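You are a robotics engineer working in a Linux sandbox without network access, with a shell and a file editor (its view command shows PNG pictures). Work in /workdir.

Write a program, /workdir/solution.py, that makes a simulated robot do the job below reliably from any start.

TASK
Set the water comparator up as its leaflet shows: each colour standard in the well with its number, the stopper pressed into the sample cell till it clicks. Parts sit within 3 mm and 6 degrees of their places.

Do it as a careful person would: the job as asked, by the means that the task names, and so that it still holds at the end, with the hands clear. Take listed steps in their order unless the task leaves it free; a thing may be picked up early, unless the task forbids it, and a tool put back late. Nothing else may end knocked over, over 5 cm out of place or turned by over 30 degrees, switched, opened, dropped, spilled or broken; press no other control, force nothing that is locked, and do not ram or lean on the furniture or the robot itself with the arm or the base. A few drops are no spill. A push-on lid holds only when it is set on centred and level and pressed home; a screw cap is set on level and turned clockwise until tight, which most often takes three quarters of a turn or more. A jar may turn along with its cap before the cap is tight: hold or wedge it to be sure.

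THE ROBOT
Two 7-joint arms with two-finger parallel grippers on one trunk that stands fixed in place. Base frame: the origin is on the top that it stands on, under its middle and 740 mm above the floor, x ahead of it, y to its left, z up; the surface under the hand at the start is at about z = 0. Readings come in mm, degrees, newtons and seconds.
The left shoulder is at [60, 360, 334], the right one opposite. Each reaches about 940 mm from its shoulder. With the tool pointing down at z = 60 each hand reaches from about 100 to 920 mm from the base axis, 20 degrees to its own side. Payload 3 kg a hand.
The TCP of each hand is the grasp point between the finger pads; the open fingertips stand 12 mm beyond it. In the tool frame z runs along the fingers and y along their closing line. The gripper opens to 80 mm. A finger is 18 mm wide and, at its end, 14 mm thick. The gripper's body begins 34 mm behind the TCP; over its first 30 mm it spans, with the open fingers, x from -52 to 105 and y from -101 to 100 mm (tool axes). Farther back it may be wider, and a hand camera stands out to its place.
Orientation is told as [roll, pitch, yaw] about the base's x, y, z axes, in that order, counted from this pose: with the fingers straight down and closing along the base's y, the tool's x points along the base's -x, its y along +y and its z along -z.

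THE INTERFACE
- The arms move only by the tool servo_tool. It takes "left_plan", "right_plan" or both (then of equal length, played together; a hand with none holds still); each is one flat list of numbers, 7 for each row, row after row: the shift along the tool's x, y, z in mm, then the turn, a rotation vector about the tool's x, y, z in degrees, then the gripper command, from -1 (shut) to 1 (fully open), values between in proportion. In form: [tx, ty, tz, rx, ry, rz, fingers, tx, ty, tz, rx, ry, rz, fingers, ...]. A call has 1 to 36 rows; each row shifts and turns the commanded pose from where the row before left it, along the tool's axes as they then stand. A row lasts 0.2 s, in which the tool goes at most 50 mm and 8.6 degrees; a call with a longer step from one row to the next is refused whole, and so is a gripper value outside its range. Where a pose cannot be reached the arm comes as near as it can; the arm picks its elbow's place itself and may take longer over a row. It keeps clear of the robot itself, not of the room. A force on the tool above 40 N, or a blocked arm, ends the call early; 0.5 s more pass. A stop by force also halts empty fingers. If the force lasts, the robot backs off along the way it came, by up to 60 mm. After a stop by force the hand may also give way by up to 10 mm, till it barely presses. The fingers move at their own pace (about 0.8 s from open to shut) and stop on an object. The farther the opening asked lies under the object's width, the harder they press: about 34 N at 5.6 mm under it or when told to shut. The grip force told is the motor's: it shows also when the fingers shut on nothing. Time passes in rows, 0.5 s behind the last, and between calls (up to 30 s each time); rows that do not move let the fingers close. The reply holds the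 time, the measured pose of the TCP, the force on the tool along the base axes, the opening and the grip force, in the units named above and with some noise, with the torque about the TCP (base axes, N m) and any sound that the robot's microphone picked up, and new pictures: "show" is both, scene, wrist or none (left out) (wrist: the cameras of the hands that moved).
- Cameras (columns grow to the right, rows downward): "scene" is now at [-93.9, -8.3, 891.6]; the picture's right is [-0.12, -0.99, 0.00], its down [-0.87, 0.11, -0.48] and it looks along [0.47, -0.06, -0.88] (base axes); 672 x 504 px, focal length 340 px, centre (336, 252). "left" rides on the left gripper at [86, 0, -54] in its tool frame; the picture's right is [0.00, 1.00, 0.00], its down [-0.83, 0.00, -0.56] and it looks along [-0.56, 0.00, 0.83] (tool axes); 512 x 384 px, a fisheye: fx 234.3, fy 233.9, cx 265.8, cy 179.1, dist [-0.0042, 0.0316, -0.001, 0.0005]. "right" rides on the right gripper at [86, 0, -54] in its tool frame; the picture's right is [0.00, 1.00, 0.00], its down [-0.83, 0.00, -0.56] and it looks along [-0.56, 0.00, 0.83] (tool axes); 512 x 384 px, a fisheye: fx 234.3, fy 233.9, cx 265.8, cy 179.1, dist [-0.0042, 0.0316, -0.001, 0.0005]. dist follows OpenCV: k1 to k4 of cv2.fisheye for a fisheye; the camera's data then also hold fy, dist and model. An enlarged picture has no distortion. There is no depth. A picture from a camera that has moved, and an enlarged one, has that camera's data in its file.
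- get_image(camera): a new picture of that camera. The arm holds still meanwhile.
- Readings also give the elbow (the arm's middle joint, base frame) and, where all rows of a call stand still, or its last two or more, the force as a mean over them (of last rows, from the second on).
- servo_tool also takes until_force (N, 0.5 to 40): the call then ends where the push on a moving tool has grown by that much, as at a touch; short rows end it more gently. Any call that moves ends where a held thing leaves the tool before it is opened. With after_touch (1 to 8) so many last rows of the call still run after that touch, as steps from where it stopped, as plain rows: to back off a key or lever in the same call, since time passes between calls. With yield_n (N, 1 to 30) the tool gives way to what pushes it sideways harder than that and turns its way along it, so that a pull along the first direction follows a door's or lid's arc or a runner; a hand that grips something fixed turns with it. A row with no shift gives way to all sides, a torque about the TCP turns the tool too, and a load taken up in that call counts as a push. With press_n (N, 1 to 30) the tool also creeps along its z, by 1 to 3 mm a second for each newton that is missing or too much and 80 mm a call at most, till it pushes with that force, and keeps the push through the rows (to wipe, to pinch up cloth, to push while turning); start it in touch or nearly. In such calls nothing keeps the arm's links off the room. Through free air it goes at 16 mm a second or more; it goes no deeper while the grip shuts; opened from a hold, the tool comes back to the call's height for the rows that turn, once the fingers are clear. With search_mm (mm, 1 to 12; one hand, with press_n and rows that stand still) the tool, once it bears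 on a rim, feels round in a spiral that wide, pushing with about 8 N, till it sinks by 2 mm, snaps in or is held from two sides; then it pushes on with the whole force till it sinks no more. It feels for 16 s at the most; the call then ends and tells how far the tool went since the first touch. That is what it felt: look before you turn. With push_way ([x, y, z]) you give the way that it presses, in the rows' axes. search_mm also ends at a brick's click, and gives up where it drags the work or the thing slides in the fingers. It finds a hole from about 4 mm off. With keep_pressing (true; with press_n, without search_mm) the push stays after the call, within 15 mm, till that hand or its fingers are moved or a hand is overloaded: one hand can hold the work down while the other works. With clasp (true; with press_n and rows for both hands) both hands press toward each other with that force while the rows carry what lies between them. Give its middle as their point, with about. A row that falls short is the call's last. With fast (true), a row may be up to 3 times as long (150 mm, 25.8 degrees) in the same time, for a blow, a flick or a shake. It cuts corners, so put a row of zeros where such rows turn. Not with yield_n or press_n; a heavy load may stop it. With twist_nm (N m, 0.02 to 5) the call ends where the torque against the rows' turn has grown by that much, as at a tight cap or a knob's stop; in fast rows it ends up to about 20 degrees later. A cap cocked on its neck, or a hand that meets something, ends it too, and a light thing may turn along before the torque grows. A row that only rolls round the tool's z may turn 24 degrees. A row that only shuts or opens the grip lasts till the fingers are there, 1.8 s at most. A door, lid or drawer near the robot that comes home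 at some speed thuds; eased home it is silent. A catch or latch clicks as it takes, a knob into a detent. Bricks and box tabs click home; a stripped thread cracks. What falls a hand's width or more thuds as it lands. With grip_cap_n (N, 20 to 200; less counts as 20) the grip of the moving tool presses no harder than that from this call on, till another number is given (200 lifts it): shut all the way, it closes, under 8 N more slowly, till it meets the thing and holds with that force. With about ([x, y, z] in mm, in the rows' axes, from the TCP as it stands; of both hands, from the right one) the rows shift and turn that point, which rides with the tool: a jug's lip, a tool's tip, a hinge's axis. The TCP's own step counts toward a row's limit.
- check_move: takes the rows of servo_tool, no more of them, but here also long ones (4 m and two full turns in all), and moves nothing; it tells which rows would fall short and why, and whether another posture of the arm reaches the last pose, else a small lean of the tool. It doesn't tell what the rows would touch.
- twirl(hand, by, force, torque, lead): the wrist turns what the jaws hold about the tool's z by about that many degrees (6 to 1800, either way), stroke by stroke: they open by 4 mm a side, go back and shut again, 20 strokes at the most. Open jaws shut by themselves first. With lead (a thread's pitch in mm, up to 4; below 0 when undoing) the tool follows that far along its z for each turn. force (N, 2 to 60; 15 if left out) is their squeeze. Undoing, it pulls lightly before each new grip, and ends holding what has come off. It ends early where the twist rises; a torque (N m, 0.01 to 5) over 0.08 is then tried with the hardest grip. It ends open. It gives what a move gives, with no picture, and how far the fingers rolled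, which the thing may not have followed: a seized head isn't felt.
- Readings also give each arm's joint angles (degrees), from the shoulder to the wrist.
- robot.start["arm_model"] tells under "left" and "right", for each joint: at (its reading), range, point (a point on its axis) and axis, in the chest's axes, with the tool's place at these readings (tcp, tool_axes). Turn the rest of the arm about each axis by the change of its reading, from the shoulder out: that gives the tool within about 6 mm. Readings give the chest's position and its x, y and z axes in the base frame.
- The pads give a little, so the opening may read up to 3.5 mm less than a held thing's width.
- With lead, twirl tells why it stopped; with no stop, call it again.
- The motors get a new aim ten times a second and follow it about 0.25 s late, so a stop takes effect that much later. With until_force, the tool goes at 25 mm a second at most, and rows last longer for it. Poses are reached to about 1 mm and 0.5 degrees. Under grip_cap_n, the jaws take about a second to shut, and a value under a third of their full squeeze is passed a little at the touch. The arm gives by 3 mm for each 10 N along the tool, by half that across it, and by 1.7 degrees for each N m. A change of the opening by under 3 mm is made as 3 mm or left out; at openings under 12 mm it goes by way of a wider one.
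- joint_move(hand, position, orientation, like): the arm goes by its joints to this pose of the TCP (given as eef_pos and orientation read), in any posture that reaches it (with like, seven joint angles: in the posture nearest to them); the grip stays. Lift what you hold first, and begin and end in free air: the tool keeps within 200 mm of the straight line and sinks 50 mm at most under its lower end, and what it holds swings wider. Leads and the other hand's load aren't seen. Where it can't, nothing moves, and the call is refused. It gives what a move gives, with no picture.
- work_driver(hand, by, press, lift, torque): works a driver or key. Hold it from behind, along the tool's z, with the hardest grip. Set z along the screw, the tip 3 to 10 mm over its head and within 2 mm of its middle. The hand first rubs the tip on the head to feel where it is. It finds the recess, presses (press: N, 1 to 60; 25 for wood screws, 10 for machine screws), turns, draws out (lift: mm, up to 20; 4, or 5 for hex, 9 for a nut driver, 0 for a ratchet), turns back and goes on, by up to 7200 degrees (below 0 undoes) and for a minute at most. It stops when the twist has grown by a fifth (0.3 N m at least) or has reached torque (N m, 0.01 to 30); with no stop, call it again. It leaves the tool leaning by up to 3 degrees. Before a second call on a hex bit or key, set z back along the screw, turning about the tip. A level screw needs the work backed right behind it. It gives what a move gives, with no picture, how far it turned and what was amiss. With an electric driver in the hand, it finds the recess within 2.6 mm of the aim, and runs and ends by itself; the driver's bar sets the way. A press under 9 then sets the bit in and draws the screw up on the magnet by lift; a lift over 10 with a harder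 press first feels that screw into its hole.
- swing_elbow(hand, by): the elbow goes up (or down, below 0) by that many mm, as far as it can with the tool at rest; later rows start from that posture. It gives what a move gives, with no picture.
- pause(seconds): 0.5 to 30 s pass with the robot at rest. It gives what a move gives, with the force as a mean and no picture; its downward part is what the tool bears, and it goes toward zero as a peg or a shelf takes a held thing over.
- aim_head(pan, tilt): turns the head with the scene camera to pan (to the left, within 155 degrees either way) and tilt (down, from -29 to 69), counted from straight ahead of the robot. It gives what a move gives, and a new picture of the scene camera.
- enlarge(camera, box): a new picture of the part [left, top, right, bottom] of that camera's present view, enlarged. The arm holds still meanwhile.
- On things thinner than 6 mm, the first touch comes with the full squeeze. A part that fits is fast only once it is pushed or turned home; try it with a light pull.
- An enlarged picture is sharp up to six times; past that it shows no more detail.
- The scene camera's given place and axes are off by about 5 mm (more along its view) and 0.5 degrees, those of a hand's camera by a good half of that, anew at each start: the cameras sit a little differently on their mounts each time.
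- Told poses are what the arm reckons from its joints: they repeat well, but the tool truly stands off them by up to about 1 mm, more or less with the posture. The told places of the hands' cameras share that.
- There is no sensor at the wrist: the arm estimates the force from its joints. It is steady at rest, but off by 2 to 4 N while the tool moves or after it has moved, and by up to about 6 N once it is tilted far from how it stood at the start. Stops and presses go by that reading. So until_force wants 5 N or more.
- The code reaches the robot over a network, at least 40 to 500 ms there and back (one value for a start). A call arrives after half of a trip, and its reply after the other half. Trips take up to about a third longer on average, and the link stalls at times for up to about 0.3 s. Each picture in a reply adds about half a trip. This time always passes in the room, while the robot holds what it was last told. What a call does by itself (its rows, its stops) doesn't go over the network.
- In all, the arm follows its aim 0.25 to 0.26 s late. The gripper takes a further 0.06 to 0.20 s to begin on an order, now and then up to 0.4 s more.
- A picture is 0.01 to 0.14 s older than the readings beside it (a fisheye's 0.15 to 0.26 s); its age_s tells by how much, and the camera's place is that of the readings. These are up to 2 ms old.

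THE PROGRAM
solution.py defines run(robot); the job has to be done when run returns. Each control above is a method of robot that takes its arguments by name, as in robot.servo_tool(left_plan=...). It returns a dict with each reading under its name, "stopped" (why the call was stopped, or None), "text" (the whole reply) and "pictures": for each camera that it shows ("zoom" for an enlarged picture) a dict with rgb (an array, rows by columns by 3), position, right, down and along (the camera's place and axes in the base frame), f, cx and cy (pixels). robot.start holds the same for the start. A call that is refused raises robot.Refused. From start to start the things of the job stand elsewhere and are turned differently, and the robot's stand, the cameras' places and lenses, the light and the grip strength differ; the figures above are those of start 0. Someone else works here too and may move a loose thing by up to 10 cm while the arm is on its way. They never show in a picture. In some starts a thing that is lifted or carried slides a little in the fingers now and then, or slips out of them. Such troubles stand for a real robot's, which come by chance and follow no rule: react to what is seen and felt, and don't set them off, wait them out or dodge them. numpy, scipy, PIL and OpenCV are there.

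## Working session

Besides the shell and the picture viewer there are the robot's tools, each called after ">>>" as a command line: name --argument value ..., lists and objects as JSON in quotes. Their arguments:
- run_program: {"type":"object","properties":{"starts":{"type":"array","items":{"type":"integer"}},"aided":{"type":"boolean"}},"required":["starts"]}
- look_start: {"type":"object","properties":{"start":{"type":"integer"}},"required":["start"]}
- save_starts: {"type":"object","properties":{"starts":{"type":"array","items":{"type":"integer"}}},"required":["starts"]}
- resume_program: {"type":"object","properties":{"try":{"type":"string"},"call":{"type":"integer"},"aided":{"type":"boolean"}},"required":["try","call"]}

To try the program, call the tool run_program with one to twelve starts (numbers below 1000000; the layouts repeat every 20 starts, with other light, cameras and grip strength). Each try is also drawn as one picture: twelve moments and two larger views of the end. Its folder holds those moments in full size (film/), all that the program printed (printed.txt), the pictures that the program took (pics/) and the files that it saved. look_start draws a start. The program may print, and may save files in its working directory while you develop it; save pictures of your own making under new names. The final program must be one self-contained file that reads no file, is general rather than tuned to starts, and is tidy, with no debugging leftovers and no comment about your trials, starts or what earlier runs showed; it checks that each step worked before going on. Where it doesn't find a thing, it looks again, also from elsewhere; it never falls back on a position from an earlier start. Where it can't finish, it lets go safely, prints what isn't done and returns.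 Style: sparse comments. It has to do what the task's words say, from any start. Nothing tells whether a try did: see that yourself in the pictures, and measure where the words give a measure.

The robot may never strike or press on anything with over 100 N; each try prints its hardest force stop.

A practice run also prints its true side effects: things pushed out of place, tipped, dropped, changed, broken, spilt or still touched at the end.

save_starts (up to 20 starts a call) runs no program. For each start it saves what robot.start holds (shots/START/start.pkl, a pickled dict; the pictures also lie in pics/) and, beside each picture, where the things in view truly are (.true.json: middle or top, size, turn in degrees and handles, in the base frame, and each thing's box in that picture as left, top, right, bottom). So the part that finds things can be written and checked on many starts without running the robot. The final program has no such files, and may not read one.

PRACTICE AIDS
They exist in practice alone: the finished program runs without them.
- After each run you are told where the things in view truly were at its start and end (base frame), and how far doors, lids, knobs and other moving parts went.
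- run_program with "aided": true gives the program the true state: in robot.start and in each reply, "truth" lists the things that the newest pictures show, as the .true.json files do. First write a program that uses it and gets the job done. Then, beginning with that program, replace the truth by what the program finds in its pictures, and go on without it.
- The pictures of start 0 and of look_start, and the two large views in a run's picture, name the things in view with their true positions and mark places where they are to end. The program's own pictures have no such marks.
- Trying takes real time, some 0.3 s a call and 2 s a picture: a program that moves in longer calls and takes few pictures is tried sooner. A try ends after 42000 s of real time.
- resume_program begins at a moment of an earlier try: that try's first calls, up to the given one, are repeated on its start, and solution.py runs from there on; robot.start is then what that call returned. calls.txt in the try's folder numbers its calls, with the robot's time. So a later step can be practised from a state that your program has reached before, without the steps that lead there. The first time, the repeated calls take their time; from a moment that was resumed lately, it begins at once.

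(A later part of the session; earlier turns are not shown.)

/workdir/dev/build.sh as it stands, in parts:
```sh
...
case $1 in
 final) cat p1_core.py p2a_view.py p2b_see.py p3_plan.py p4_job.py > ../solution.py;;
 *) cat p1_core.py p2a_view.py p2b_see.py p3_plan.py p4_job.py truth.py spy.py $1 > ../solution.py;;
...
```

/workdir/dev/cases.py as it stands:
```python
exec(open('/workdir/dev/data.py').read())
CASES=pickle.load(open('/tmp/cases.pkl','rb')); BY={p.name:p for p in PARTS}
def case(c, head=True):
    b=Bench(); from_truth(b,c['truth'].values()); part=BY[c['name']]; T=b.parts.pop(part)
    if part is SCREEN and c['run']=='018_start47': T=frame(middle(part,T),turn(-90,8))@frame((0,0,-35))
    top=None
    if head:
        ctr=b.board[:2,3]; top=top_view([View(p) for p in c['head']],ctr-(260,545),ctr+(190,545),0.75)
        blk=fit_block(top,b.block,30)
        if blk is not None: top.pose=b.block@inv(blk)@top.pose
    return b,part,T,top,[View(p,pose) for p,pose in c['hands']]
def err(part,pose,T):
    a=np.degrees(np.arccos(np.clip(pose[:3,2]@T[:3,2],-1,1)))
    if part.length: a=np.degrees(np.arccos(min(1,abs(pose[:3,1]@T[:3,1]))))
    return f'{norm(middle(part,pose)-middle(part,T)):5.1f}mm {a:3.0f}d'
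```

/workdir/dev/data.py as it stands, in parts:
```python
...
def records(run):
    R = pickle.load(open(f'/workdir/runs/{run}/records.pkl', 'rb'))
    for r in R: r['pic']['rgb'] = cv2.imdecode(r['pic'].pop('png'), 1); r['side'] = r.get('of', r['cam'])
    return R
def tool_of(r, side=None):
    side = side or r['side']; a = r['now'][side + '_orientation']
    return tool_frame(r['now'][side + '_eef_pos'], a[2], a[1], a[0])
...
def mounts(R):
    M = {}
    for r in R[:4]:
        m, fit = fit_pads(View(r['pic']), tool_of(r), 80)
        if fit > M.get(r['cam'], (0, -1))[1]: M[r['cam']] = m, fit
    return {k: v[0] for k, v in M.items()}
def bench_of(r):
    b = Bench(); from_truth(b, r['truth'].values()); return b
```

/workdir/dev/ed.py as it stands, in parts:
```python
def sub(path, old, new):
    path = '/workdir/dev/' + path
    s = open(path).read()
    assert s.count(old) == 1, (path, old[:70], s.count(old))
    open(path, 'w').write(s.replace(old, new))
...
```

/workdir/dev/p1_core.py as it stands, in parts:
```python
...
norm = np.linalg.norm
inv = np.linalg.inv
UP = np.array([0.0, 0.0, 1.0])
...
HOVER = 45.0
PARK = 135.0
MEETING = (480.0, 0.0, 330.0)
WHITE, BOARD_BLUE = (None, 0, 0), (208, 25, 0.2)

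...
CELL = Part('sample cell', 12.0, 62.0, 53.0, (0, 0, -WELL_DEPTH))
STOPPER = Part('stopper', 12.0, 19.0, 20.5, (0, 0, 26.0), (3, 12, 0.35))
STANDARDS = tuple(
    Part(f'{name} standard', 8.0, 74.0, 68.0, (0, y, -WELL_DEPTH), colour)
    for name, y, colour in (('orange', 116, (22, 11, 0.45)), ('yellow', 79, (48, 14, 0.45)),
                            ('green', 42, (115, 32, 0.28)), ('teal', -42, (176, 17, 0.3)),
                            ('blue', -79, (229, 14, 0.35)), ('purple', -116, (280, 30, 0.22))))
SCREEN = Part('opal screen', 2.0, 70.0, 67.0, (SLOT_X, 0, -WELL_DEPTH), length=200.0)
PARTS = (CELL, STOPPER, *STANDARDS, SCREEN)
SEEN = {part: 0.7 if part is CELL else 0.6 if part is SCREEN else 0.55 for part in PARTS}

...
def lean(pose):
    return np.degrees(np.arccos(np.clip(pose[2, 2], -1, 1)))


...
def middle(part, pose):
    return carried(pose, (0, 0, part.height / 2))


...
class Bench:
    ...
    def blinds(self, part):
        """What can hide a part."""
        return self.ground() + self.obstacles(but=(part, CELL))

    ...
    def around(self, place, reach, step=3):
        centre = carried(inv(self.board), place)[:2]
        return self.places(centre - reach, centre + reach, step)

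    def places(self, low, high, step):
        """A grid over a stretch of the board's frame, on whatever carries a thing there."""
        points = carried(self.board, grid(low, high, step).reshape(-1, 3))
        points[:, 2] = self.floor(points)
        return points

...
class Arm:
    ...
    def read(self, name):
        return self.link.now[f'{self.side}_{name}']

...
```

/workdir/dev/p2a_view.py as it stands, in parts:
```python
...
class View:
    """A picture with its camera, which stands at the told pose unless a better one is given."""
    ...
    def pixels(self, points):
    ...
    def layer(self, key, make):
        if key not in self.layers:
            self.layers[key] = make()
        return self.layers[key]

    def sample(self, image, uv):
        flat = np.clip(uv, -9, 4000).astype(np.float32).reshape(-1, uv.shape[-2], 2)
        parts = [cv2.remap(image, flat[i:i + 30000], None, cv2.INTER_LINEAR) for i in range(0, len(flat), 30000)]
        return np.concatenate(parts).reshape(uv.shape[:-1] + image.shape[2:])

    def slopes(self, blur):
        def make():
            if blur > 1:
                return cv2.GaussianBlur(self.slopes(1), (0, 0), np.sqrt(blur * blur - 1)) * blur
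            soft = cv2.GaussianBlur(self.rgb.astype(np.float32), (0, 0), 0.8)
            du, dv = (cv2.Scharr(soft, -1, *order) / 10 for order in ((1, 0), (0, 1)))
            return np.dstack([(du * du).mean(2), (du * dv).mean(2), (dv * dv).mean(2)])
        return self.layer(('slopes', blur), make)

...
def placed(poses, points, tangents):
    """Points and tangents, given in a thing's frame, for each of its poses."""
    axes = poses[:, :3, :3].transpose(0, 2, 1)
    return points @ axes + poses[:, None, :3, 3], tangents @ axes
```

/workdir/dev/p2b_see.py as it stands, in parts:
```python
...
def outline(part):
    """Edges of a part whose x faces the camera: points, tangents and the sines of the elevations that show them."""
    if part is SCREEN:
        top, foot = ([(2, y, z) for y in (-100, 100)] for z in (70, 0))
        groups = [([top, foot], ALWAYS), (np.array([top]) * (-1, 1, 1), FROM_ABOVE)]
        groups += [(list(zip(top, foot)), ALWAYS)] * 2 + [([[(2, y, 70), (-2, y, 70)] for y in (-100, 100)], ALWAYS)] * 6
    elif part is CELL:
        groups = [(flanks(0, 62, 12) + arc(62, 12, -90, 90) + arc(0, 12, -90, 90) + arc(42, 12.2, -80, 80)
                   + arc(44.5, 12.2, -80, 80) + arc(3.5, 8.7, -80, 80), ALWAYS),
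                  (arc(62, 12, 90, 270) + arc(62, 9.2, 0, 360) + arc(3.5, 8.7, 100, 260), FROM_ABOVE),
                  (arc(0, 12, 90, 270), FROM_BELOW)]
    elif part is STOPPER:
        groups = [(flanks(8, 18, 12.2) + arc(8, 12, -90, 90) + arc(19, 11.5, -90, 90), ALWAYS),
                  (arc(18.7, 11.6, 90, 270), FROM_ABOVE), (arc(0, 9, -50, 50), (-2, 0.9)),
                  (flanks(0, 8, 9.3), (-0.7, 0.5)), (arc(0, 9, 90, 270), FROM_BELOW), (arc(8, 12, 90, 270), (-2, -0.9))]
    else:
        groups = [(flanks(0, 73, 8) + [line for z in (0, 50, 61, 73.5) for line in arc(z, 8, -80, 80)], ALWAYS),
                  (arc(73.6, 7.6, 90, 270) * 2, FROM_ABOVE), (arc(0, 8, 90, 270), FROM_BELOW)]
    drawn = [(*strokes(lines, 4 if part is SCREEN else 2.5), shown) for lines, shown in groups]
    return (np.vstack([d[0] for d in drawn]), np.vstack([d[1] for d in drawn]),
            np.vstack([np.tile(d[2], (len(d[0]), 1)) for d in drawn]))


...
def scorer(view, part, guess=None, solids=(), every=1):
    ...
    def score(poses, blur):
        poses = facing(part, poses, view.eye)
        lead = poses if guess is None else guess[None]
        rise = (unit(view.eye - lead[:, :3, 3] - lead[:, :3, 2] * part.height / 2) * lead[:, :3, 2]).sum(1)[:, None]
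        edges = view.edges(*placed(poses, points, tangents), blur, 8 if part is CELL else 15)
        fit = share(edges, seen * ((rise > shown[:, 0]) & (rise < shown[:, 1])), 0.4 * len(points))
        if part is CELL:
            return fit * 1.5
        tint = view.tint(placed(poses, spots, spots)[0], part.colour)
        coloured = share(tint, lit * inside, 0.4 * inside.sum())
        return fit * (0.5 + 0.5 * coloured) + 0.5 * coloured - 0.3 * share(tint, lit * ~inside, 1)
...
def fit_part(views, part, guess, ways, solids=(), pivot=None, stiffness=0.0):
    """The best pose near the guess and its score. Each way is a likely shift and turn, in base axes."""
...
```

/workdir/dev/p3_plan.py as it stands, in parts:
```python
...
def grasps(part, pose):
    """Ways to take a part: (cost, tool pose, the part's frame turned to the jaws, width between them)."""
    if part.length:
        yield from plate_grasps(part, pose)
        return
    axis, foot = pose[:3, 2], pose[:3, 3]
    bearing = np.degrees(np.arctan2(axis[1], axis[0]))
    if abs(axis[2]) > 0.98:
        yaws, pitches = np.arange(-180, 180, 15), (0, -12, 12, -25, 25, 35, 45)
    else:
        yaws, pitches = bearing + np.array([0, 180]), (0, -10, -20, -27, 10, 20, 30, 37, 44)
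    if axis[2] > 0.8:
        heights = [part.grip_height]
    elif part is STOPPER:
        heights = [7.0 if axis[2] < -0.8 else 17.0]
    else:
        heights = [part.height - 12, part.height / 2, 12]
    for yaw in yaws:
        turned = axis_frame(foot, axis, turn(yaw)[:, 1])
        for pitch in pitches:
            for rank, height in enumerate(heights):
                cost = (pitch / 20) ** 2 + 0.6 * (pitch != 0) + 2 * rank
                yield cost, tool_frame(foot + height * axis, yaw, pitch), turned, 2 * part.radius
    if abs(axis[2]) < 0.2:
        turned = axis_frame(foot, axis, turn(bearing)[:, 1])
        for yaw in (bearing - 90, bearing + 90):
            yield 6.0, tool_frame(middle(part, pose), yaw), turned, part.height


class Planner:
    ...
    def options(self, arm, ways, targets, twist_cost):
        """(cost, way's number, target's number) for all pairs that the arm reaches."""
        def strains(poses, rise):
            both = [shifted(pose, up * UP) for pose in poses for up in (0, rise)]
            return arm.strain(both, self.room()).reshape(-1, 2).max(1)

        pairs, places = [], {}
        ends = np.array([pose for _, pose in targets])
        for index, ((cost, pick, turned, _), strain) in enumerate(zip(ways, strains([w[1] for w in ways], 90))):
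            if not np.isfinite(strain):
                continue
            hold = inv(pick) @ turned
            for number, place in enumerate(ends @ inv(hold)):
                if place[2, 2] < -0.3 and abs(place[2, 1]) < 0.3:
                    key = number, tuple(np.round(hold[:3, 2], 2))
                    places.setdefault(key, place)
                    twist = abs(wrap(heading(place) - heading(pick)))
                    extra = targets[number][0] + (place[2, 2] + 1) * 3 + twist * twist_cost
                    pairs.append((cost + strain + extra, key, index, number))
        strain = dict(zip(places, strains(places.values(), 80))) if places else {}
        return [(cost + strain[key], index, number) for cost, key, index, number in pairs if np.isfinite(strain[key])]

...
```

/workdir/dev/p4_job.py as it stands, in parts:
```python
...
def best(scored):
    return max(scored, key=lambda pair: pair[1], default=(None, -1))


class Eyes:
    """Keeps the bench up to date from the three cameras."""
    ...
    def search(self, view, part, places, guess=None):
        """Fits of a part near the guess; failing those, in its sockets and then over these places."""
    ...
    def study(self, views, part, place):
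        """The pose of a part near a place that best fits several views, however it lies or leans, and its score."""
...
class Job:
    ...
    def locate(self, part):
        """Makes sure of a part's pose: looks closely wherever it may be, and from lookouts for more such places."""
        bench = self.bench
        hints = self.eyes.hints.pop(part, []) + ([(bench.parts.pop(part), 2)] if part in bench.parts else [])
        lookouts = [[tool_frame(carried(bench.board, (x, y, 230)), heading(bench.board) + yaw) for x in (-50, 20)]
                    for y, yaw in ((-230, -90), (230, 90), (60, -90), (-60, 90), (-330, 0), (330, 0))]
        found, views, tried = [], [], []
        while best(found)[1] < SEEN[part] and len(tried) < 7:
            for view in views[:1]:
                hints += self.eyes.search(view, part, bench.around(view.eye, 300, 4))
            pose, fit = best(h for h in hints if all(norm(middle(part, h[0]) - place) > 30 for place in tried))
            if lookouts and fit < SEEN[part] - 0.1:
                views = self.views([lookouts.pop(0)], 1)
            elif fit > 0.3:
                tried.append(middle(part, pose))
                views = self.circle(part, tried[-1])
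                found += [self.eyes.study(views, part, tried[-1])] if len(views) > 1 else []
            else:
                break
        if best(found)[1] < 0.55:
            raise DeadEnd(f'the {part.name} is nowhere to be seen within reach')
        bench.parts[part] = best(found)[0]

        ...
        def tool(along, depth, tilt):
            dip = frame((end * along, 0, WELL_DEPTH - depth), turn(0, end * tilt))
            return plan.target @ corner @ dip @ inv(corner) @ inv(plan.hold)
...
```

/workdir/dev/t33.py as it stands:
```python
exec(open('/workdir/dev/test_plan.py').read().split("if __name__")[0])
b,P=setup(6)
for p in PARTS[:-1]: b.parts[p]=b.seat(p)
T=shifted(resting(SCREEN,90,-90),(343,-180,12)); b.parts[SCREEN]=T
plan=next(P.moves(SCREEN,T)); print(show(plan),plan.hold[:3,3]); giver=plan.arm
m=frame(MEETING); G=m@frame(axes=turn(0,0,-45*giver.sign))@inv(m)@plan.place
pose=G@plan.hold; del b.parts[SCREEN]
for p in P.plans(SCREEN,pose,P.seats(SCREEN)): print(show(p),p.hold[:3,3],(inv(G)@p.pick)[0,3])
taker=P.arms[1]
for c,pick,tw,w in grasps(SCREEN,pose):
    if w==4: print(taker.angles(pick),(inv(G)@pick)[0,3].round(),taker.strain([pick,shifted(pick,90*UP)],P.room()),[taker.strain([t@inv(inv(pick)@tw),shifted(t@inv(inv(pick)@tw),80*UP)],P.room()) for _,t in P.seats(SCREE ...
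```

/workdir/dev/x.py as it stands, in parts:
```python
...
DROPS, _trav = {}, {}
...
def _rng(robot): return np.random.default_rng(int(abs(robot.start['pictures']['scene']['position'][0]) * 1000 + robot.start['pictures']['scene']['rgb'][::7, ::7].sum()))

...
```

```bash
cd /workdir; cat > /tmp/e6.py <<'E'
exec(open('dev/ed.py').read())
sub('p3_plan.py', '''            hold = inv(pick) @ turned
            for number, place in enumerate(ends @ inv(hold)):
''', '''            grasp = inv(turned) @ pick
            for number, place in enumerate(ends @ grasp):
''')
sub('p3_plan.py', "key = number, tuple(np.round(hold[:3, 2], 2))", "key = number, round(grasp[0, 3]), tuple(np.round(grasp[2, :3], 2))")
sub('p2a_view.py', '''    def slopes(self, blur):''', '''    def pallor(self, points):
        """The logarithm of the weakest colour channel at each point, which a milky thing raises."""
        def make():
            return np.log(cv2.GaussianBlur(self.rgb.astype(np.float32).min(2), (0, 0), 1) + 20)
        return self.sample(self.layer('pallor', make), self.pixels(points))

    def slopes(self, blur):''')
sub('p2b_see.py', '''    elif part is STOPPER:
        inside = [(r''', '''    elif part is CELL:
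        inside = [(0, y, z) for y in (-6, 6) for z in (12, 24, 36, 52)]
        beside = [(0, y, z) for y in (-17, 17) for z in (12, 24, 36, 52)]
    elif part is STOPPER:
        inside = [(r''')
sub('p2b_see.py', '''            return fit * 1.5
''', '''            within, without = np.split(view.pallor(placed(poses, spots, spots)[0]), 2, 1)
            milky = np.clip((within - without) / 0.2, -1, 1) * np.all(np.split(lit, 2), 0)
            return 1.5 * fit + MILK * np.minimum(*(side.mean(1) for side in np.split(milky, 2, 1)))
''')
sub('p1_core.py', "PARK = 135.0\n", "PARK = 135.0\nMILK = 0.25\n")
E
python3 /tmp/e6.py; python3 dev/t33.py | grep -c '^r'; cat > dev/t34.py <<'E'
exec(open('/workdir/dev/cases.py').read())
MILK=float(sys.argv[1])
R=records('020_start113'); M=mounts(R); b=bench_of(R[11]); T=b.parts.pop(CELL); E=Eyes(None,b)
V=lambda i: View(R[i]['pic'],tool_of(R[i])@M[R[i]['cam']])
out=[]
for i,place in ((9,middle(CELL,T)),(12,(315,184,48)),(15,(343,349,24)),(21,(372,222,48)),(24,(407,256,24)),(30,(245,-208,24)),(36,(350,-322,43))):
    vs=[V(k) for k in range(i,i+3)]; s=E.study(vs,CELL,np.array(place,float))[1]
    f=E.search(vs[0],CELL,b.around(vs[0].eye,300,4)); t=middle(CELL,bench_of(R[i]).parts[CELL])
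    near=[norm(middle(CELL,p)-t)<15 for p,_ in f]
    out.append(f'{s:.2f}({max([x for (p,x),n in zip(f,near) if n],default=0):.2f}/{max([x for (p,x),n in zip(f,near) if not n],default=0):.2f})')
print(MILK,'113:',*out)
out=[]
for i,c in enumerate(CASES):
    if c['name']!='sample cell': continue
    b,part,T,top,hands=case(c); E=Eyes(None,b); t=middle(part,T)
    f=E.search(top,CELL,b.places((-250,-520),(140,520),4)); near=[norm(middle(CELL,p)-t)<15 for p,_ in f]
    s=E.study(hands,part,t)[1] if hands else 0
    out.append(f'{i}/{lean(T):.0f}: {s:.2f}({max([x for (p,x),n in zip(f,near) if n],default=0):.2f}/{max([x for (p,x),n in zip(f,near) if not n],default=0):.2f})')
print(*out)
E
export OMP_NUM_THREADS=1 OPENBLAS_NUM_THREADS=1; (timeout 570 python3 dev/t34.py 0 > /tmp/o0 2>&1 &  timeout 570 python3 dev/t34.py 0.3 > /tmp/o1 2>&1; wait); cat /tmp/o0 /tmp/o1
```

```text
10
0.0 113: 0.59(0.00/0.76) 0.34(0.00/0.82) 0.31(0.00/0.67) 0.37(0.00/0.70) 0.41(0.00/0.68) 0.60(0.00/0.67) 0.45(0.73/0.59)
12/0: 1.05(1.08/0.61) 17/90: 0.74(0.72/0.63) 21/90: 0.00(0.67/0.53) 25/90: 0.76(0.76/0.72) 29/90: 0.91(0.89/0.67) 34/0: 0.92(1.05/0.61) 39/0: 0.86(1.02/0.65) 44/104: 0.61(0.00/0.61) 48/91: 0.82(0.85/0.66) 52/0: 0.99(1.09/0.51)
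0.3 113: 0.88(0.93/0.93) 0.36(0.00/0.60) 0.29(0.00/0.79) 0.37(0.00/0.65) 0.35(0.00/0.73) 0.90(0.93/0.65) 0.33(1.03/0.73)
12/0: 1.28(1.30/0.69) 17/90: 1.04(1.02/0.81) 21/90: 0.00(0.97/1.07) 25/90: 1.06(1.06/0.87) 29/90: 1.20(1.19/0.80) 34/0: 0.95(1.09/0.77) 39/0: 0.95(1.18/0.62) 44/104: 0.83(0.57/0.73) 48/91: 1.12(1.15/0.83) 52/0: 1.26(1.37/0.74)
```

```bash
cd /workdir; cat > dev/t35.py <<'E'
exec(open('/workdir/dev/cases.py').read())
import re
for run in sorted(glob.glob('/workdir/runs/016_*'))[:10]:
    run=run.split('/')[-1]; R=records(run); M=mounts(R); log=open(f'/workdir/runs/{run}/log.txt').read()
    if 'start33' in run or 'start37' in run: continue
    i=int(re.search(r'\[(\d+)\] in_hand',log)[1]); k=int(re.search(r'\[(\d+)\] check sample',log)[1])
    out=[]
    for MILK in (0,0.3):
        r=R[i]; tool=tool_of(r); v=View(r['pic'],tool@M[r['cam']]); T=bench_of(r).parts[CELL]
        ways=np.zeros((4,6)); ways[0,:3],ways[1,:3],ways[2,3:],ways[3,:3]=UP*2,tool[:3,0]*.5,tool[:3,1]*1.2,tool[:3,1]*.3
        p,f=fit_part([v],CELL,T,ways,[],tool[:3,3],0.012)
        r=R[k]; v=View(r['pic'],tool_of(r)@M[r['cam']]); b=bench_of(r); T2=b.parts[CELL]
        p2,f2=fit_part([v],CELL,T2,[(0,0,4,0,0,0),(.3,0,0,0,0,0),(0,.4,0,0,0,0)],b.blinds(CELL),stiffness=0.01)
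        out.append(f'{(p-T)[:3,3]} {f:.2f} seat {p2[2,3]-T2[2,3]:.1f} {f2:.2f}')
    print(*out,sep='  |  ')
E
python3 dev/t35.py
```

```text
[ 0.77 -0.11 -1.02] 0.96 seat -0.1 1.06  |  [ 0.76 -0.11 -1.01] 1.26 seat -0.1 1.21
[ 0.71 -0.38 -0.61] 0.80 seat -0.5 1.07  |  [ 0.71 -0.38 -0.61] 1.10 seat -0.5 1.22
[ 0.39 -0.52  0.8 ] 0.87 seat 0.8 1.12  |  [ 0.39 -0.52  0.8 ] 1.17 seat 0.8 1.27
[ 0.71 -0.24 -1.26] 0.71 seat -0.5 1.15  |  [ 0.71 -0.24 -1.26] 1.01 seat -0.5 1.30
[ 0.58  0.11 -1.28] 0.79 seat 0.6 1.02  |  [ 0.58  0.11 -1.28] 1.09 seat 0.6 1.17
[ 0.62  0.02 -0.75] 0.97 seat 0.2 1.12  |  [ 0.62  0.02 -0.75] 1.27 seat 0.2 1.27
[ 0.76 -0.01 -1.52] 0.81 seat -0.5 1.21  |  [ 0.76 -0.01 -1.52] 1.11 seat -0.5 1.36
[ 0.28 -0.03 -1.14] 0.98 seat 0.1 1.29  |  [ 0.28 -0.03 -1.14] 1.28 seat 0.1 1.44
```

```bash
cd /workdir; cat > /tmp/e7.py <<'E'
exec(open('dev/ed.py').read())
sub('p1_core.py', "MILK = 0.25\n", "")
sub('p2b_see.py', "return 1.5 * fit + MILK * np.minimum(*(side.mean(1) for side in np.split(milky, 2, 1)))", "return 1.5 * fit - 0.25 * (1 - np.minimum(*(side.mean(1) for side in np.split(milky, 2, 1))))")
sub('p1_core.py', "SEEN = {part: 0.7 if part is CELL else 0.6 if part is SCREEN else 0.55 for part in PARTS}", "SEEN = {part: 0.7 if part is SCREEN else 0.52 for part in PARTS}")
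sub('p4_job.py', "        if best(found)[1] < 0.55:\n", "        if best(found)[1] < SEEN[part]:\n")
sub('p4_job.py', "if lookouts and fit < SEEN[part] - 0.1:", "if lookouts and fit < 0.5:")
E
python3 /tmp/e7.py; cat > dev/x_drop4.py <<'E'

def _run(robot):
    rng = _rng(robot)
    for part in [CELL, STOPPER] + [STANDARDS[i] for i in rng.choice(6, 2, replace=False)]: DROPS[part] = rng.uniform(50, 170)
    job = Job(robot); job.run()
    print('not done', [p.name for p in PARTS if p not in job.done])
E
cat dev/drop.py dev/x_drop4.py > dev/x.py; sh dev/build.sh x.py
```

```text
1876 ../solution.py
```

>>> run_program --starts '[120,122,123,124,126,127,130,131,133,136]' --aided true

```text
start 120: the program ran to its end; ended at 700 s after 305 calls; force stops 1, the hardest at 40 N; side effects: none; picture: runs/021_start120/film.png
truly, at the start (base frame, mm): orange colour standard middle [367.0, 247.0, 49.0], turned -90.0 degrees; yellow colour standard middle [292.0, 295.0, 49.0], turned -90.0 degrees; green colour standard middle [367.0, 199.0, 49.0], turned -90.0 degrees; teal colour standard middle [292.0, 199.0, 49.0], turned -90.0 degrees; blue colour standard middle [367.0, 295.0, 49.0], turned -90.0 degrees; purple colour standard middle [292.0, 247.0, 49.0], turned -90.0 degrees; sample cell middle [317.0, -313.0, 43.0], turned 125.0 degrees; opal screen middle [442.0, -200.0, 47.0], turned -90.0 degrees; cell stopper middle [410.0, -258.0, 22.0], turned 147.0 degrees; comparator leaflet middle [594.0, -68.0, 133.0], turned -91.0 degrees; blue parts board middle [347.0, 0.0, 18.0], turned -90.0 degrees; comparator block middle [314.0, 0.0, 32.0], turned -90.0 degrees
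truly, at the end (base frame, mm): orange colour standard middle [304.0, 116.0, 61.0], turned -89.0 degrees; yellow colour standard middle [304.0, 79.0, 61.0], turned -90.0 degrees; green colour standard middle [304.0, 42.0, 61.0], turned -91.0 degrees; teal colour standard middle [304.0, -42.0, 61.0], turned -91.0 degrees; blue colour standard middle [304.0, -79.0, 61.0], turned -91.0 degrees; purple colour standard middle [304.0, -116.0, 61.0], turned -94.0 degrees; sample cell middle [304.0, 0.0, 55.0], turned 125.0 degrees; opal screen middle [345.0, -1.0, 59.0], turned -90.0 degrees; cell stopper middle [304.0, 0.0, 88.0], turned -137.0 degrees
the sample cell slipped out of the fingers; looking again
the stopper slipped out of the fingers; looking again
the teal standard slipped out of the fingers; looking again
the purple standard slipped out of the fingers; looking again
not done []

start 122: the program ran to its end; ended at 1658 s after 576 calls; force stops 0; side effects: none; picture: runs/021_start122/film.png
truly, at the start (base frame, mm): orange colour standard middle [367.0, 247.0, 49.0], turned -90.0 degrees; yellow colour standard middle [292.0, 295.0, 49.0], turned -90.0 degrees; green colour standard middle [367.0, 199.0, 49.0], turned -90.0 degrees; teal colour standard middle [292.0, 199.0, 49.0], turned -90.0 degrees; blue colour standard middle [367.0, 295.0, 49.0], turned -90.0 degrees; purple colour standard middle [292.0, 247.0, 49.0], turned -90.0 degrees; sample cell middle [238.0, -127.0, 43.0], turned 50.0 degrees; opal screen middle [442.0, -200.0, 47.0], turned -90.0 degrees; cell stopper middle [395.0, -254.0, 22.0], turned 110.0 degrees; comparator leaflet middle [606.0, 10.0, 133.0], turned -92.0 degrees; comparator block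 middle [314.0, 0.0, 32.0], turned -90.0 degrees; blue parts board middle [347.0, 0.0, 18.0], turned -90.0 degrees; blue work t-shirt middle [355.0, 567.0, 44.0], its own corners (two of the hem, then the upper outer ends) [[450.0, 577.0, 5.0], [345.0, 548.0, 2.0], [435.0, 697.0, 12.0], [425.0, 508.0, 1.0]], the middle of its top edge [244.0, 600.0, 5.0], 12% lying open
truly, at the end (base frame, mm): orange colour standard middle [304.0, 117.0, 61.0], turned -91.0 degrees; yellow colour standard middle [304.0, 79.0, 61.0], turned -81.0 degrees; green colour standard middle [304.0, 42.0, 61.0], turned -91.0 degrees; teal colour standard middle [304.0, -42.0, 61.0], turned -90.0 degrees; blue colour standard middle [304.0, -79.0, 61.0], turned -91.0 degrees; purple colour standard middle [304.0, -116.0, 61.0], turned -48.0 degrees; sample cell middle [304.0, 0.0, 55.0], turned 49.0 degrees; opal screen middle [345.0, -1.0, 59.0], turned -90.0 degrees; cell stopper middle [304.0, 0.0, 88.0], turned 175.0 degrees
the sample cell slipped out of the fingers; looking again
the stopper slipped out of the fingers; looking again
the yellow standard slipped out of the fingers; looking again
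the purple standard slipped out of the fingers; looking again
not done []

start 123: the program ran to its end; ended at 746 s after 303 calls; force stops 0; side effects: none; picture: runs/021_start123/film.png
truly, at the start (base frame, mm): orange colour standard middle [367.0, 197.0, 49.0], turned -90.0 degrees; yellow colour standard middle [292.0, 245.0, 49.0], turned -90.0 degrees; green colour standard middle [367.0, 149.0, 49.0], turned -90.0 degrees; teal colour standard middle [292.0, 149.0, 49.0], turned -90.0 degrees; blue colour standard middle [367.0, 245.0, 49.0], turned -90.0 degrees; purple colour standard middle [292.0, 197.0, 49.0], turned -90.0 degrees; sample cell middle [226.0, -281.0, 43.0], turned -61.0 degrees; opal screen middle [442.0, -250.0, 47.0], turned -90.0 degrees; cell stopper middle [409.0, -286.0, 22.0], turned -134.0 degrees; comparator leaflet middle [607.0, -106.0, 133.0], turned -92.0 degrees; comparator block middle [314.0, -50.0, 32.0], turned -90.0 degrees; blue parts board middle [347.0, -50.0, 18.0], turned -90.0 degrees
truly, at the end (base frame, mm): orange colour standard middle [304.0, 66.0, 61.0], turned -88.0 degrees; yellow colour standard middle [304.0, 29.0, 61.0], turned -90.0 degrees; green colour standard middle [304.0, -8.0, 61.0], turned -90.0 degrees; teal colour standard middle [304.0, -92.0, 61.0], turned -90.0 degrees; blue colour standard middle [304.0, -129.0, 61.0], turned -90.0 degrees; purple colour standard middle [304.0, -166.0, 61.0], turned -90.0 degrees; sample cell middle [304.0, -50.0, 55.0], turned -60.0 degrees; opal screen middle [345.0, -50.0, 59.0], turned -90.0 degrees; cell stopper middle [304.0, -50.0, 88.0], turned 37.0 degrees
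the sample cell slipped out of the fingers; looking again
the stopper slipped out of the fingers; looking again
the orange standard slipped out of the fingers; looking again
the blue standard slipped out of the fingers; looking again
not done []

start 124: the program ran to its end; ended at 757 s after 310 calls; force stops 0; side effects: none; picture: runs/021_start124/film.png
truly, at the start (base frame, mm): orange colour standard middle [367.0, 197.0, 49.0], turned -90.0 degrees; yellow colour standard middle [292.0, 245.0, 49.0], turned -90.0 degrees; green colour standard middle [367.0, 149.0, 49.0], turned -90.0 degrees; teal colour standard middle [292.0, 149.0, 49.0], turned -90.0 degrees; blue colour standard middle [367.0, 245.0, 49.0], turned -90.0 degrees; purple colour standard middle [292.0, 197.0, 49.0], turned -90.0 degrees; sample cell middle [285.0, -274.0, 43.0], turned 89.0 degrees; opal screen middle [442.0, -250.0, 47.0], turned -90.0 degrees; cell stopper middle [397.0, -353.0, 22.0], turned 46.0 degrees; comparator leaflet middle [619.0, -32.0, 133.0], turned -92.0 degrees
truly, at the end (base frame, mm): orange colour standard middle [304.0, 66.0, 61.0], turned -90.0 degrees; yellow colour standard middle [304.0, 29.0, 61.0], turned -90.0 degrees; green colour standard middle [304.0, -8.0, 61.0], turned -99.0 degrees; teal colour standard middle [304.0, -92.0, 61.0], turned -90.0 degrees; blue colour standard middle [304.0, -129.0, 61.0], turned -90.0 degrees; purple colour standard middle [304.0, -166.0, 61.0], turned -91.0 degrees; sample cell middle [304.0, -50.0, 55.0], turned 105.0 degrees; opal screen middle [345.0, -51.0, 59.0], turned -90.0 degrees; cell stopper middle [304.0, -50.0, 88.0], turned 79.0 degrees
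the sample cell slipped out of the fingers; looking again
the stopper slipped out of the fingers; looking again
the green standard slipped out of the fingers; looking again
the teal standard slipped out of the fingers; looking again
not done []

start 126: the program ran to its end; ended at 905 s after 389 calls; force stops 0; side effects: none; picture: runs/021_start126/film.png
truly, at the start (base frame, mm): orange colour standard middle [317.0, 147.0, 49.0], turned -90.0 degrees; yellow colour standard middle [242.0, 195.0, 49.0], turned -90.0 degrees; green colour standard middle [317.0, 99.0, 49.0], turned -90.0 degrees; teal colour standard middle [242.0, 99.0, 49.0], turned -90.0 degrees; blue colour standard middle [317.0, 195.0, 49.0], turned -90.0 degrees; purple colour standard middle [242.0, 147.0, 49.0], turned -90.0 degrees; sample cell middle [265.0, -323.0, 43.0], turned -164.0 degrees; opal screen middle [392.0, -300.0, 47.0], turned -90.0 degrees; cell stopper middle [280.0, -438.0, 22.0], turned -54.0 degrees; comparator leaflet middle [568.0, -81.0, 133.0], turned -86.0 degrees
truly, at the end (base frame, mm): orange colour standard middle [254.0, 16.0, 61.0], turned -90.0 degrees; yellow colour standard middle [254.0, -21.0, 61.0], turned -89.0 degrees; green colour standard middle [254.0, -58.0, 61.0], turned -90.0 degrees; teal colour standard middle [254.0, -141.0, 61.0], turned -100.0 degrees; blue colour standard middle [254.0, -179.0, 61.0], turned -90.0 degrees; purple colour standard middle [254.0, -216.0, 61.0], turned -91.0 degrees; sample cell middle [254.0, -100.0, 55.0], turned -69.0 degrees; opal screen middle [295.0, -101.0, 59.0], turned -90.0 degrees; cell stopper middle [279.0, -422.0, 22.0], turned -58.0 degrees
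the sample cell slipped out of the fingers; looking again
the stopper slipped out of the fingers; looking again
the stopper is nowhere to be seen within reach
the green standard slipped out of the fingers; looking again
the teal standard slipped out of the fingers; looking again
the stopper is nowhere to be seen within reach
not done ['stopper']

start 127: the program ran to its end; ended at 950 s after 361 calls; force stops 0; side effects: none; picture: runs/021_start127/film.png
truly, at the start (base frame, mm): orange colour standard middle [367.0, 297.0, 49.0], turned -90.0 degrees; yellow colour standard middle [292.0, 345.0, 49.0], turned -90.0 degrees; green colour standard middle [367.0, 249.0, 49.0], turned -90.0 degrees; teal colour standard middle [292.0, 249.0, 49.0], turned -90.0 degrees; blue colour standard middle [367.0, 345.0, 49.0], turned -90.0 degrees; purple colour standard middle [292.0, 297.0, 49.0], turned -90.0 degrees; sample cell middle [259.0, -291.0, 43.0], turned 26.0 degrees; opal screen middle [442.0, -150.0, 47.0], turned -90.0 degrees; cell stopper middle [403.0, -223.0, 22.0], turned -8.0 degrees; comparator leaflet middle [602.0, 96.0, 133.0], turned -93.0 degrees; blue work t-shirt middle [355.0, 618.0, 44.0], its own corners (two of the hem, then the upper outer ends) [[449.0, 627.0, 5.0], [344.0, 598.0, 2.0], [435.0, 747.0, 12.0], [424.0, 558.0, 1.0]], the middle of its top edge [244.0, 650.0, 5.0], 12% lying open; comparator block middle [314.0, 50.0, 32.0], turned -90.0 degrees; blue parts board middle [347.0, 50.0, 18.0], turned -90.0 degrees
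truly, at the end (base frame, mm): orange colour standard middle [304.0, 166.0, 61.0], turned -81.0 degrees; yellow colour standard middle [304.0, 129.0, 61.0], turned -90.0 degrees; green colour standard middle [311.0, 201.0, 20.0], turned 85.0 degrees; teal colour standard middle [304.0, 8.0, 61.0], turned -90.0 degrees; blue colour standard middle [304.0, -29.0, 61.0], turned -91.0 degrees; purple colour standard middle [304.0, -66.0, 61.0], turned -146.0 degrees; sample cell middle [304.0, 51.0, 55.0], turned 26.0 degrees; opal screen middle [345.0, 51.0, 59.0], turned -90.0 degrees; cell stopper middle [304.0, 51.0, 88.0], turned -140.0 degrees
the sample cell slipped out of the fingers; looking again
the stopper slipped out of the fingers; looking again
the green standard slipped out of the fingers; looking again
neither hand can take the green standard
the purple standard slipped out of the fingers; looking again
neither hand can take the green standard
not done ['green standard']

start 130: the program ran to its end; ended at 687 s after 308 calls; force stops 0; side effects: none; picture: runs/021_start130/film.png
truly, at the start (base frame, mm): orange colour standard middle [367.0, 347.0, 49.0], turned -90.0 degrees; yellow colour standard middle [292.0, 395.0, 49.0], turned -90.0 degrees; green colour standard middle [367.0, 299.0, 49.0], turned -90.0 degrees; teal colour standard middle [292.0, 299.0, 49.0], turned -90.0 degrees; blue colour standard middle [367.0, 395.0, 49.0], turned -90.0 degrees; purple colour standard middle [292.0, 347.0, 49.0], turned -90.0 degrees; sample cell middle [236.0, -130.0, 43.0], turned 103.0 degrees; opal screen middle [442.0, -100.0, 47.0], turned -90.0 degrees; cell stopper middle [393.0, -209.0, 22.0], turned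 -7.0 degrees; comparator leaflet middle [612.0, 71.0, 133.0], turned -85.0 degrees; blue work t-shirt middle [355.0, 668.0, 44.0], its own corners (two of the hem, then the upper outer ends) [[449.0, 677.0, 5.0], [344.0, 648.0, 2.0], [435.0, 797.0, 12.0], [424.0, 608.0, 1.0]], the middle of its top edge [244.0, 700.0, 5.0], 12% lying open; blue parts board middle [347.0, 100.0, 18.0], turned -90.0 degrees; comparator block middle [314.0, 100.0, 32.0], turned -90.0 degrees
truly, at the end (base frame, mm): orange colour standard middle [304.0, 217.0, 61.0], turned -90.0 degrees; yellow colour standard middle [304.0, 179.0, 61.0], turned -93.0 degrees; green colour standard middle [304.0, 142.0, 61.0], turned -90.0 degrees; teal colour standard middle [304.0, 58.0, 61.0], turned -90.0 degrees; blue colour standard middle [304.0, 21.0, 61.0], turned -91.0 degrees; purple colour standard middle [304.0, -16.0, 61.0], turned -77.0 degrees; sample cell middle [304.0, 100.0, 55.0], turned 104.0 degrees; opal screen middle [345.0, 101.0, 59.0], turned -90.0 degrees; cell stopper middle [304.0, 100.0, 88.0], turned 105.0 degrees
the sample cell slipped out of the fingers; looking again
the stopper slipped out of the fingers; looking again
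the yellow standard slipped out of the fingers; looking again
the right arm fell short
the right arm fell short
the right arm fell short
the purple standard slipped out of the fingers; looking again
not done []

start 131: the program ran to its end; ended at 834 s after 351 calls; force stops 0; side effects: none; picture: runs/021_start131/film.png
truly, at the start (base frame, mm): orange colour standard middle [367.0, 247.0, 49.0], turned -90.0 degrees; yellow colour standard middle [292.0, 295.0, 49.0], turned -90.0 degrees; green colour standard middle [367.0, 199.0, 49.0], turned -90.0 degrees; teal colour standard middle [292.0, 199.0, 49.0], turned -90.0 degrees; blue colour standard middle [367.0, 295.0, 49.0], turned -90.0 degrees; purple colour standard middle [292.0, 247.0, 49.0], turned -90.0 degrees; sample cell middle [228.0, -141.0, 43.0], turned -142.0 degrees; opal screen middle [442.0, -200.0, 47.0], turned -90.0 degrees; cell stopper middle [381.0, -334.0, 22.0], turned 60.0 degrees; comparator leaflet middle [614.0, 5.0, 133.0], turned -86.0 degrees; blue work t-shirt middle [355.0, 567.0, 44.0], its own corners (two of the hem, then the upper outer ends) [[450.0, 577.0, 5.0], [345.0, 548.0, 2.0], [435.0, 697.0, 12.0], [425.0, 508.0, 1.0]], the middle of its top edge [244.0, 600.0, 5.0], 12% lying open
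truly, at the end (base frame, mm): orange colour standard middle [304.0, 116.0, 61.0], turned -90.0 degrees; yellow colour standard middle [304.0, 79.0, 61.0], turned -90.0 degrees; green colour standard middle [304.0, 42.0, 61.0], turned -89.0 degrees; teal colour standard middle [304.0, -42.0, 61.0], turned 81.0 degrees; blue colour standard middle [304.0, -79.0, 61.0], turned -90.0 degrees; purple colour standard middle [304.0, -116.0, 61.0], turned -91.0 degrees; sample cell middle [304.0, 0.0, 55.0], turned -141.0 degrees; opal screen middle [345.0, -1.0, 59.0], turned -90.0 degrees; cell stopper middle [304.0, 0.0, 88.0], turned 56.0 degrees
the sample cell slipped out of the fingers; looking again
the stopper slipped out of the fingers; looking again
the green standard slipped out of the fingers; looking again
the teal standard slipped out of the fingers; looking again
not done []

start 133: the program ran to its end; ended at 1293 s after 512 calls; force stops 1, the hardest at 40 N; side effects: none; picture: runs/021_start133/film.png
truly, at the start (base frame, mm): orange colour standard middle [367.0, 247.0, 49.0], turned -90.0 degrees; yellow colour standard middle [292.0, 295.0, 49.0], turned -90.0 degrees; green colour standard middle [367.0, 199.0, 49.0], turned -90.0 degrees; teal colour standard middle [292.0, 199.0, 49.0], turned -90.0 degrees; blue colour standard middle [367.0, 295.0, 49.0], turned -90.0 degrees; purple colour standard middle [292.0, 247.0, 49.0], turned -90.0 degrees; sample cell middle [173.0, -112.0, 12.0], turned 95.0 degrees; opal screen middle [442.0, -200.0, 47.0], turned -90.0 degrees; cell stopper middle [358.0, -326.0, 22.0], turned 91.0 degrees; blue work t-shirt middle [355.0, 567.0, 44.0], its own corners (two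 of the hem, then the upper outer ends) [[450.0, 577.0, 5.0], [345.0, 548.0, 2.0], [435.0, 697.0, 12.0], [425.0, 508.0, 1.0]], the middle of its top edge [244.0, 600.0, 5.0], 12% lying open; comparator leaflet middle [622.0, 85.0, 133.0], turned -93.0 degrees; blue parts board middle [347.0, 0.0, 18.0], turned -90.0 degrees
truly, at the end (base frame, mm): orange colour standard middle [304.0, 116.0, 61.0], turned -90.0 degrees; yellow colour standard middle [304.0, 79.0, 61.0], turned -93.0 degrees; green colour standard middle [304.0, 42.0, 61.0], turned -90.0 degrees; teal colour standard middle [304.0, -42.0, 61.0], turned -124.0 degrees; blue colour standard middle [304.0, -79.0, 61.0], turned -89.0 degrees; purple colour standard middle [304.0, -116.0, 61.0], turned -86.0 degrees; sample cell middle [304.0, 0.0, 55.0], turned 105.0 degrees; opal screen middle [345.0, -1.0, 59.0], turned -90.0 degrees; cell stopper middle [304.0, 0.0, 88.0], turned 91.0 degrees
the sample cell slipped out of the fingers; looking again
the stopper slipped out of the fingers; looking again
the green standard slipped out of the fingers; looking again
the right arm was stopped; looking again
neither hand can take the teal standard
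the labels on the block are not in sight; looking again
the teal standard slipped out of the fingers; looking again
not done []

start 136: the program ran to its end; ended at 809 s after 334 calls; force stops 0; side effects: none; picture: runs/021_start136/film.png
truly, at the start (base frame, mm): orange colour standard middle [317.0, 297.0, 49.0], turned -90.0 degrees; yellow colour standard middle [242.0, 345.0, 49.0], turned -90.0 degrees; green colour standard middle [317.0, 249.0, 49.0], turned -90.0 degrees; teal colour standard middle [242.0, 249.0, 49.0], turned -90.0 degrees; blue colour standard middle [317.0, 345.0, 49.0], turned -90.0 degrees; purple colour standard middle [242.0, 297.0, 49.0], turned -90.0 degrees; sample cell middle [207.0, -237.0, 43.0], turned 144.0 degrees; opal screen middle [392.0, -150.0, 47.0], turned -90.0 degrees; cell stopper middle [344.0, -253.0, 22.0], turned -1.0 degrees; comparator leaflet middle [559.0, 57.0, 133.0], turned -89.0 degrees; comparator block middle [264.0, 50.0, 32.0], turned -90.0 degrees; blue parts board middle [297.0, 50.0, 18.0], turned -90.0 degrees; blue work t-shirt middle [305.0, 617.0, 44.0], its own corners (two of the hem, then the upper outer ends) [[400.0, 627.0, 5.0], [295.0, 598.0, 2.0], [385.0, 747.0, 12.0], [375.0, 558.0, 1.0]], the middle of its top edge [194.0, 650.0, 5.0], 12% lying open
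truly, at the end (base frame, mm): orange colour standard middle [254.0, 166.0, 61.0], turned -89.0 degrees; yellow colour standard middle [254.0, 129.0, 61.0], turned -90.0 degrees; green colour standard middle [254.0, 92.0, 61.0], turned -90.0 degrees; teal colour standard middle [254.0, 8.0, 61.0], turned -89.0 degrees; blue colour standard middle [254.0, -29.0, 61.0], turned -79.0 degrees; purple colour standard middle [254.0, -66.0, 61.0], turned -90.0 degrees; sample cell middle [254.0, 50.0, 55.0], turned 144.0 degrees; opal screen middle [295.0, 51.0, 59.0], turned -90.0 degrees; cell stopper middle [254.0, 50.0, 88.0], turned 41.0 degrees
the sample cell slipped out of the fingers; looking again
the stopper slipped out of the fingers; looking again
the blue standard slipped out of the fingers; looking again
the purple standard slipped out of the fingers; looking again
not done []
```

```bash
cd /workdir
echo == 126; sed -n '/DROPPED stopper/,/nowhere/p' runs/021_start126/log.txt | cut -c1-170 | head -40; echo == 130; grep -n -B8 -A3 'fell short' runs/021_start130/log.txt | cut -c1-230 | head -40
```

```text
== 126
 DROPPED stopper after 68 mm at [ 273.8 -361.2   79.5]
the stopper slipped out of the fingers; looking again
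  [27] overview board [295.9 -99.4] block [254.7 -99.3  51.4] -0.34 
  [27] take_stock missing [] done 1 (3s)
  [28] circle [ 277.5 -423.2   21.5] 1 views 
  [28] search stopper [ 278.9 -424.7   21.5] lean 0 fit 0.99 err [-0.1 -2.7 -0.5] ax 0 
  [29] search stopper [ 279.1 -424.6   21.5] lean 0 fit 0.99 err [ 0.1 -2.6 -0.5] ax 0 
  [30] search stopper [541.9  48.2  12. ] lean 90 fit -0.00 err [262.9 470.2 -10. ] ax 90 
  [31] search stopper [254.2 -92.1  86.9] lean 0 fit 0.05 err [-24.8 329.9  64.9] ax 0 
  [32] search stopper [ 253.5 -107.9   86.9] lean 0 fit 0.06 err [-25.5 314.1  64.9] ax 0 
  [33] search stopper [ 256.8 -101.9   86.9] lean 0 fit 0.22 err [-22.2 320.1  64.9] ax 0 
  [35] clear_for j [82.5, -18.0, -28.0, 155.1, -12.2, 41.5, -180.3] 
  [36] circle [250.2 -97.7  86.9] 3 views 
  [36] study 3 views stopper [ 253.7 -100.4   86.9] lean 0 fit 0.38 err [-25.3 321.6  64.9] ax 0 
  [36] search stopper [ 251.9 -100.6   86.9] lean 0 fit 0.47 err [-27.1 321.4  64.9] ax 0 
the stopper is nowhere to be seen within reach
== 130
50-  [37] sink height 0.4 
51-  [38] check orange standard [ 0.  -0.   0.9] done True 
52-  [38] choose === yellow standard w16 right [30.  0.  0.] > [30.  0.] slack 18.0 to [303.2 179.6  59.9] lean 0 #156 
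53-  [39] search yellow standard [291.9 396.1  49. ] lean 0 fit 1.07 err [-0.1  1.1 -0. ] ax 0 
54-      #159 servo_tool 368.2 right [291.4, 395.8, 80.0] F [0.0, -1.3, 0.6] w 34.3 
55- DROPPED yellow standard after 79 mm at [292.2 396.1 184.8]
56-the yellow standard slipped out of the fingers; looking again
57-      #166 servo_tool 377.8 right [292.2, 396.1, 184.9] F [0.6, -0.3, 0.1] w 0.0 ['right hand out of reach, approached as far as the arm can: row 1 (row 1: the arm would meet the other arm; sho']
58:the right arm fell short
59-      #167 servo_tool 378.6 right [292.2, 396.1, 184.9] F [0.6, -0.4, 0.1] w 0.0 ['right hand out of reach, approached as far as the arm can: row 1 (row 1: the arm would meet the other arm; sho']
60:the right arm fell short
61-      #168 servo_tool 379.4 right [292.2, 396.1, 184.9] F [0.6, -0.4, 0.1] w 0.0 ['right hand out of reach, approached as far as the arm can: row 1 (row 1: the arm would meet the other arm; sho']
62:the right arm fell short
63-  [40] clear_for j [48.0, 74.2, 66.0, 45.9, -61.8, 84.8, 59.2] 
64-  [41] clear_for j [57.0, 57.3, 24.5, 51.9, -21.4, 74.2, 101.7] 
65-  [42] clear_for j [50.9, 70.2, 51.0, 48.3, -48.7, 77.6, -157.3] 
```

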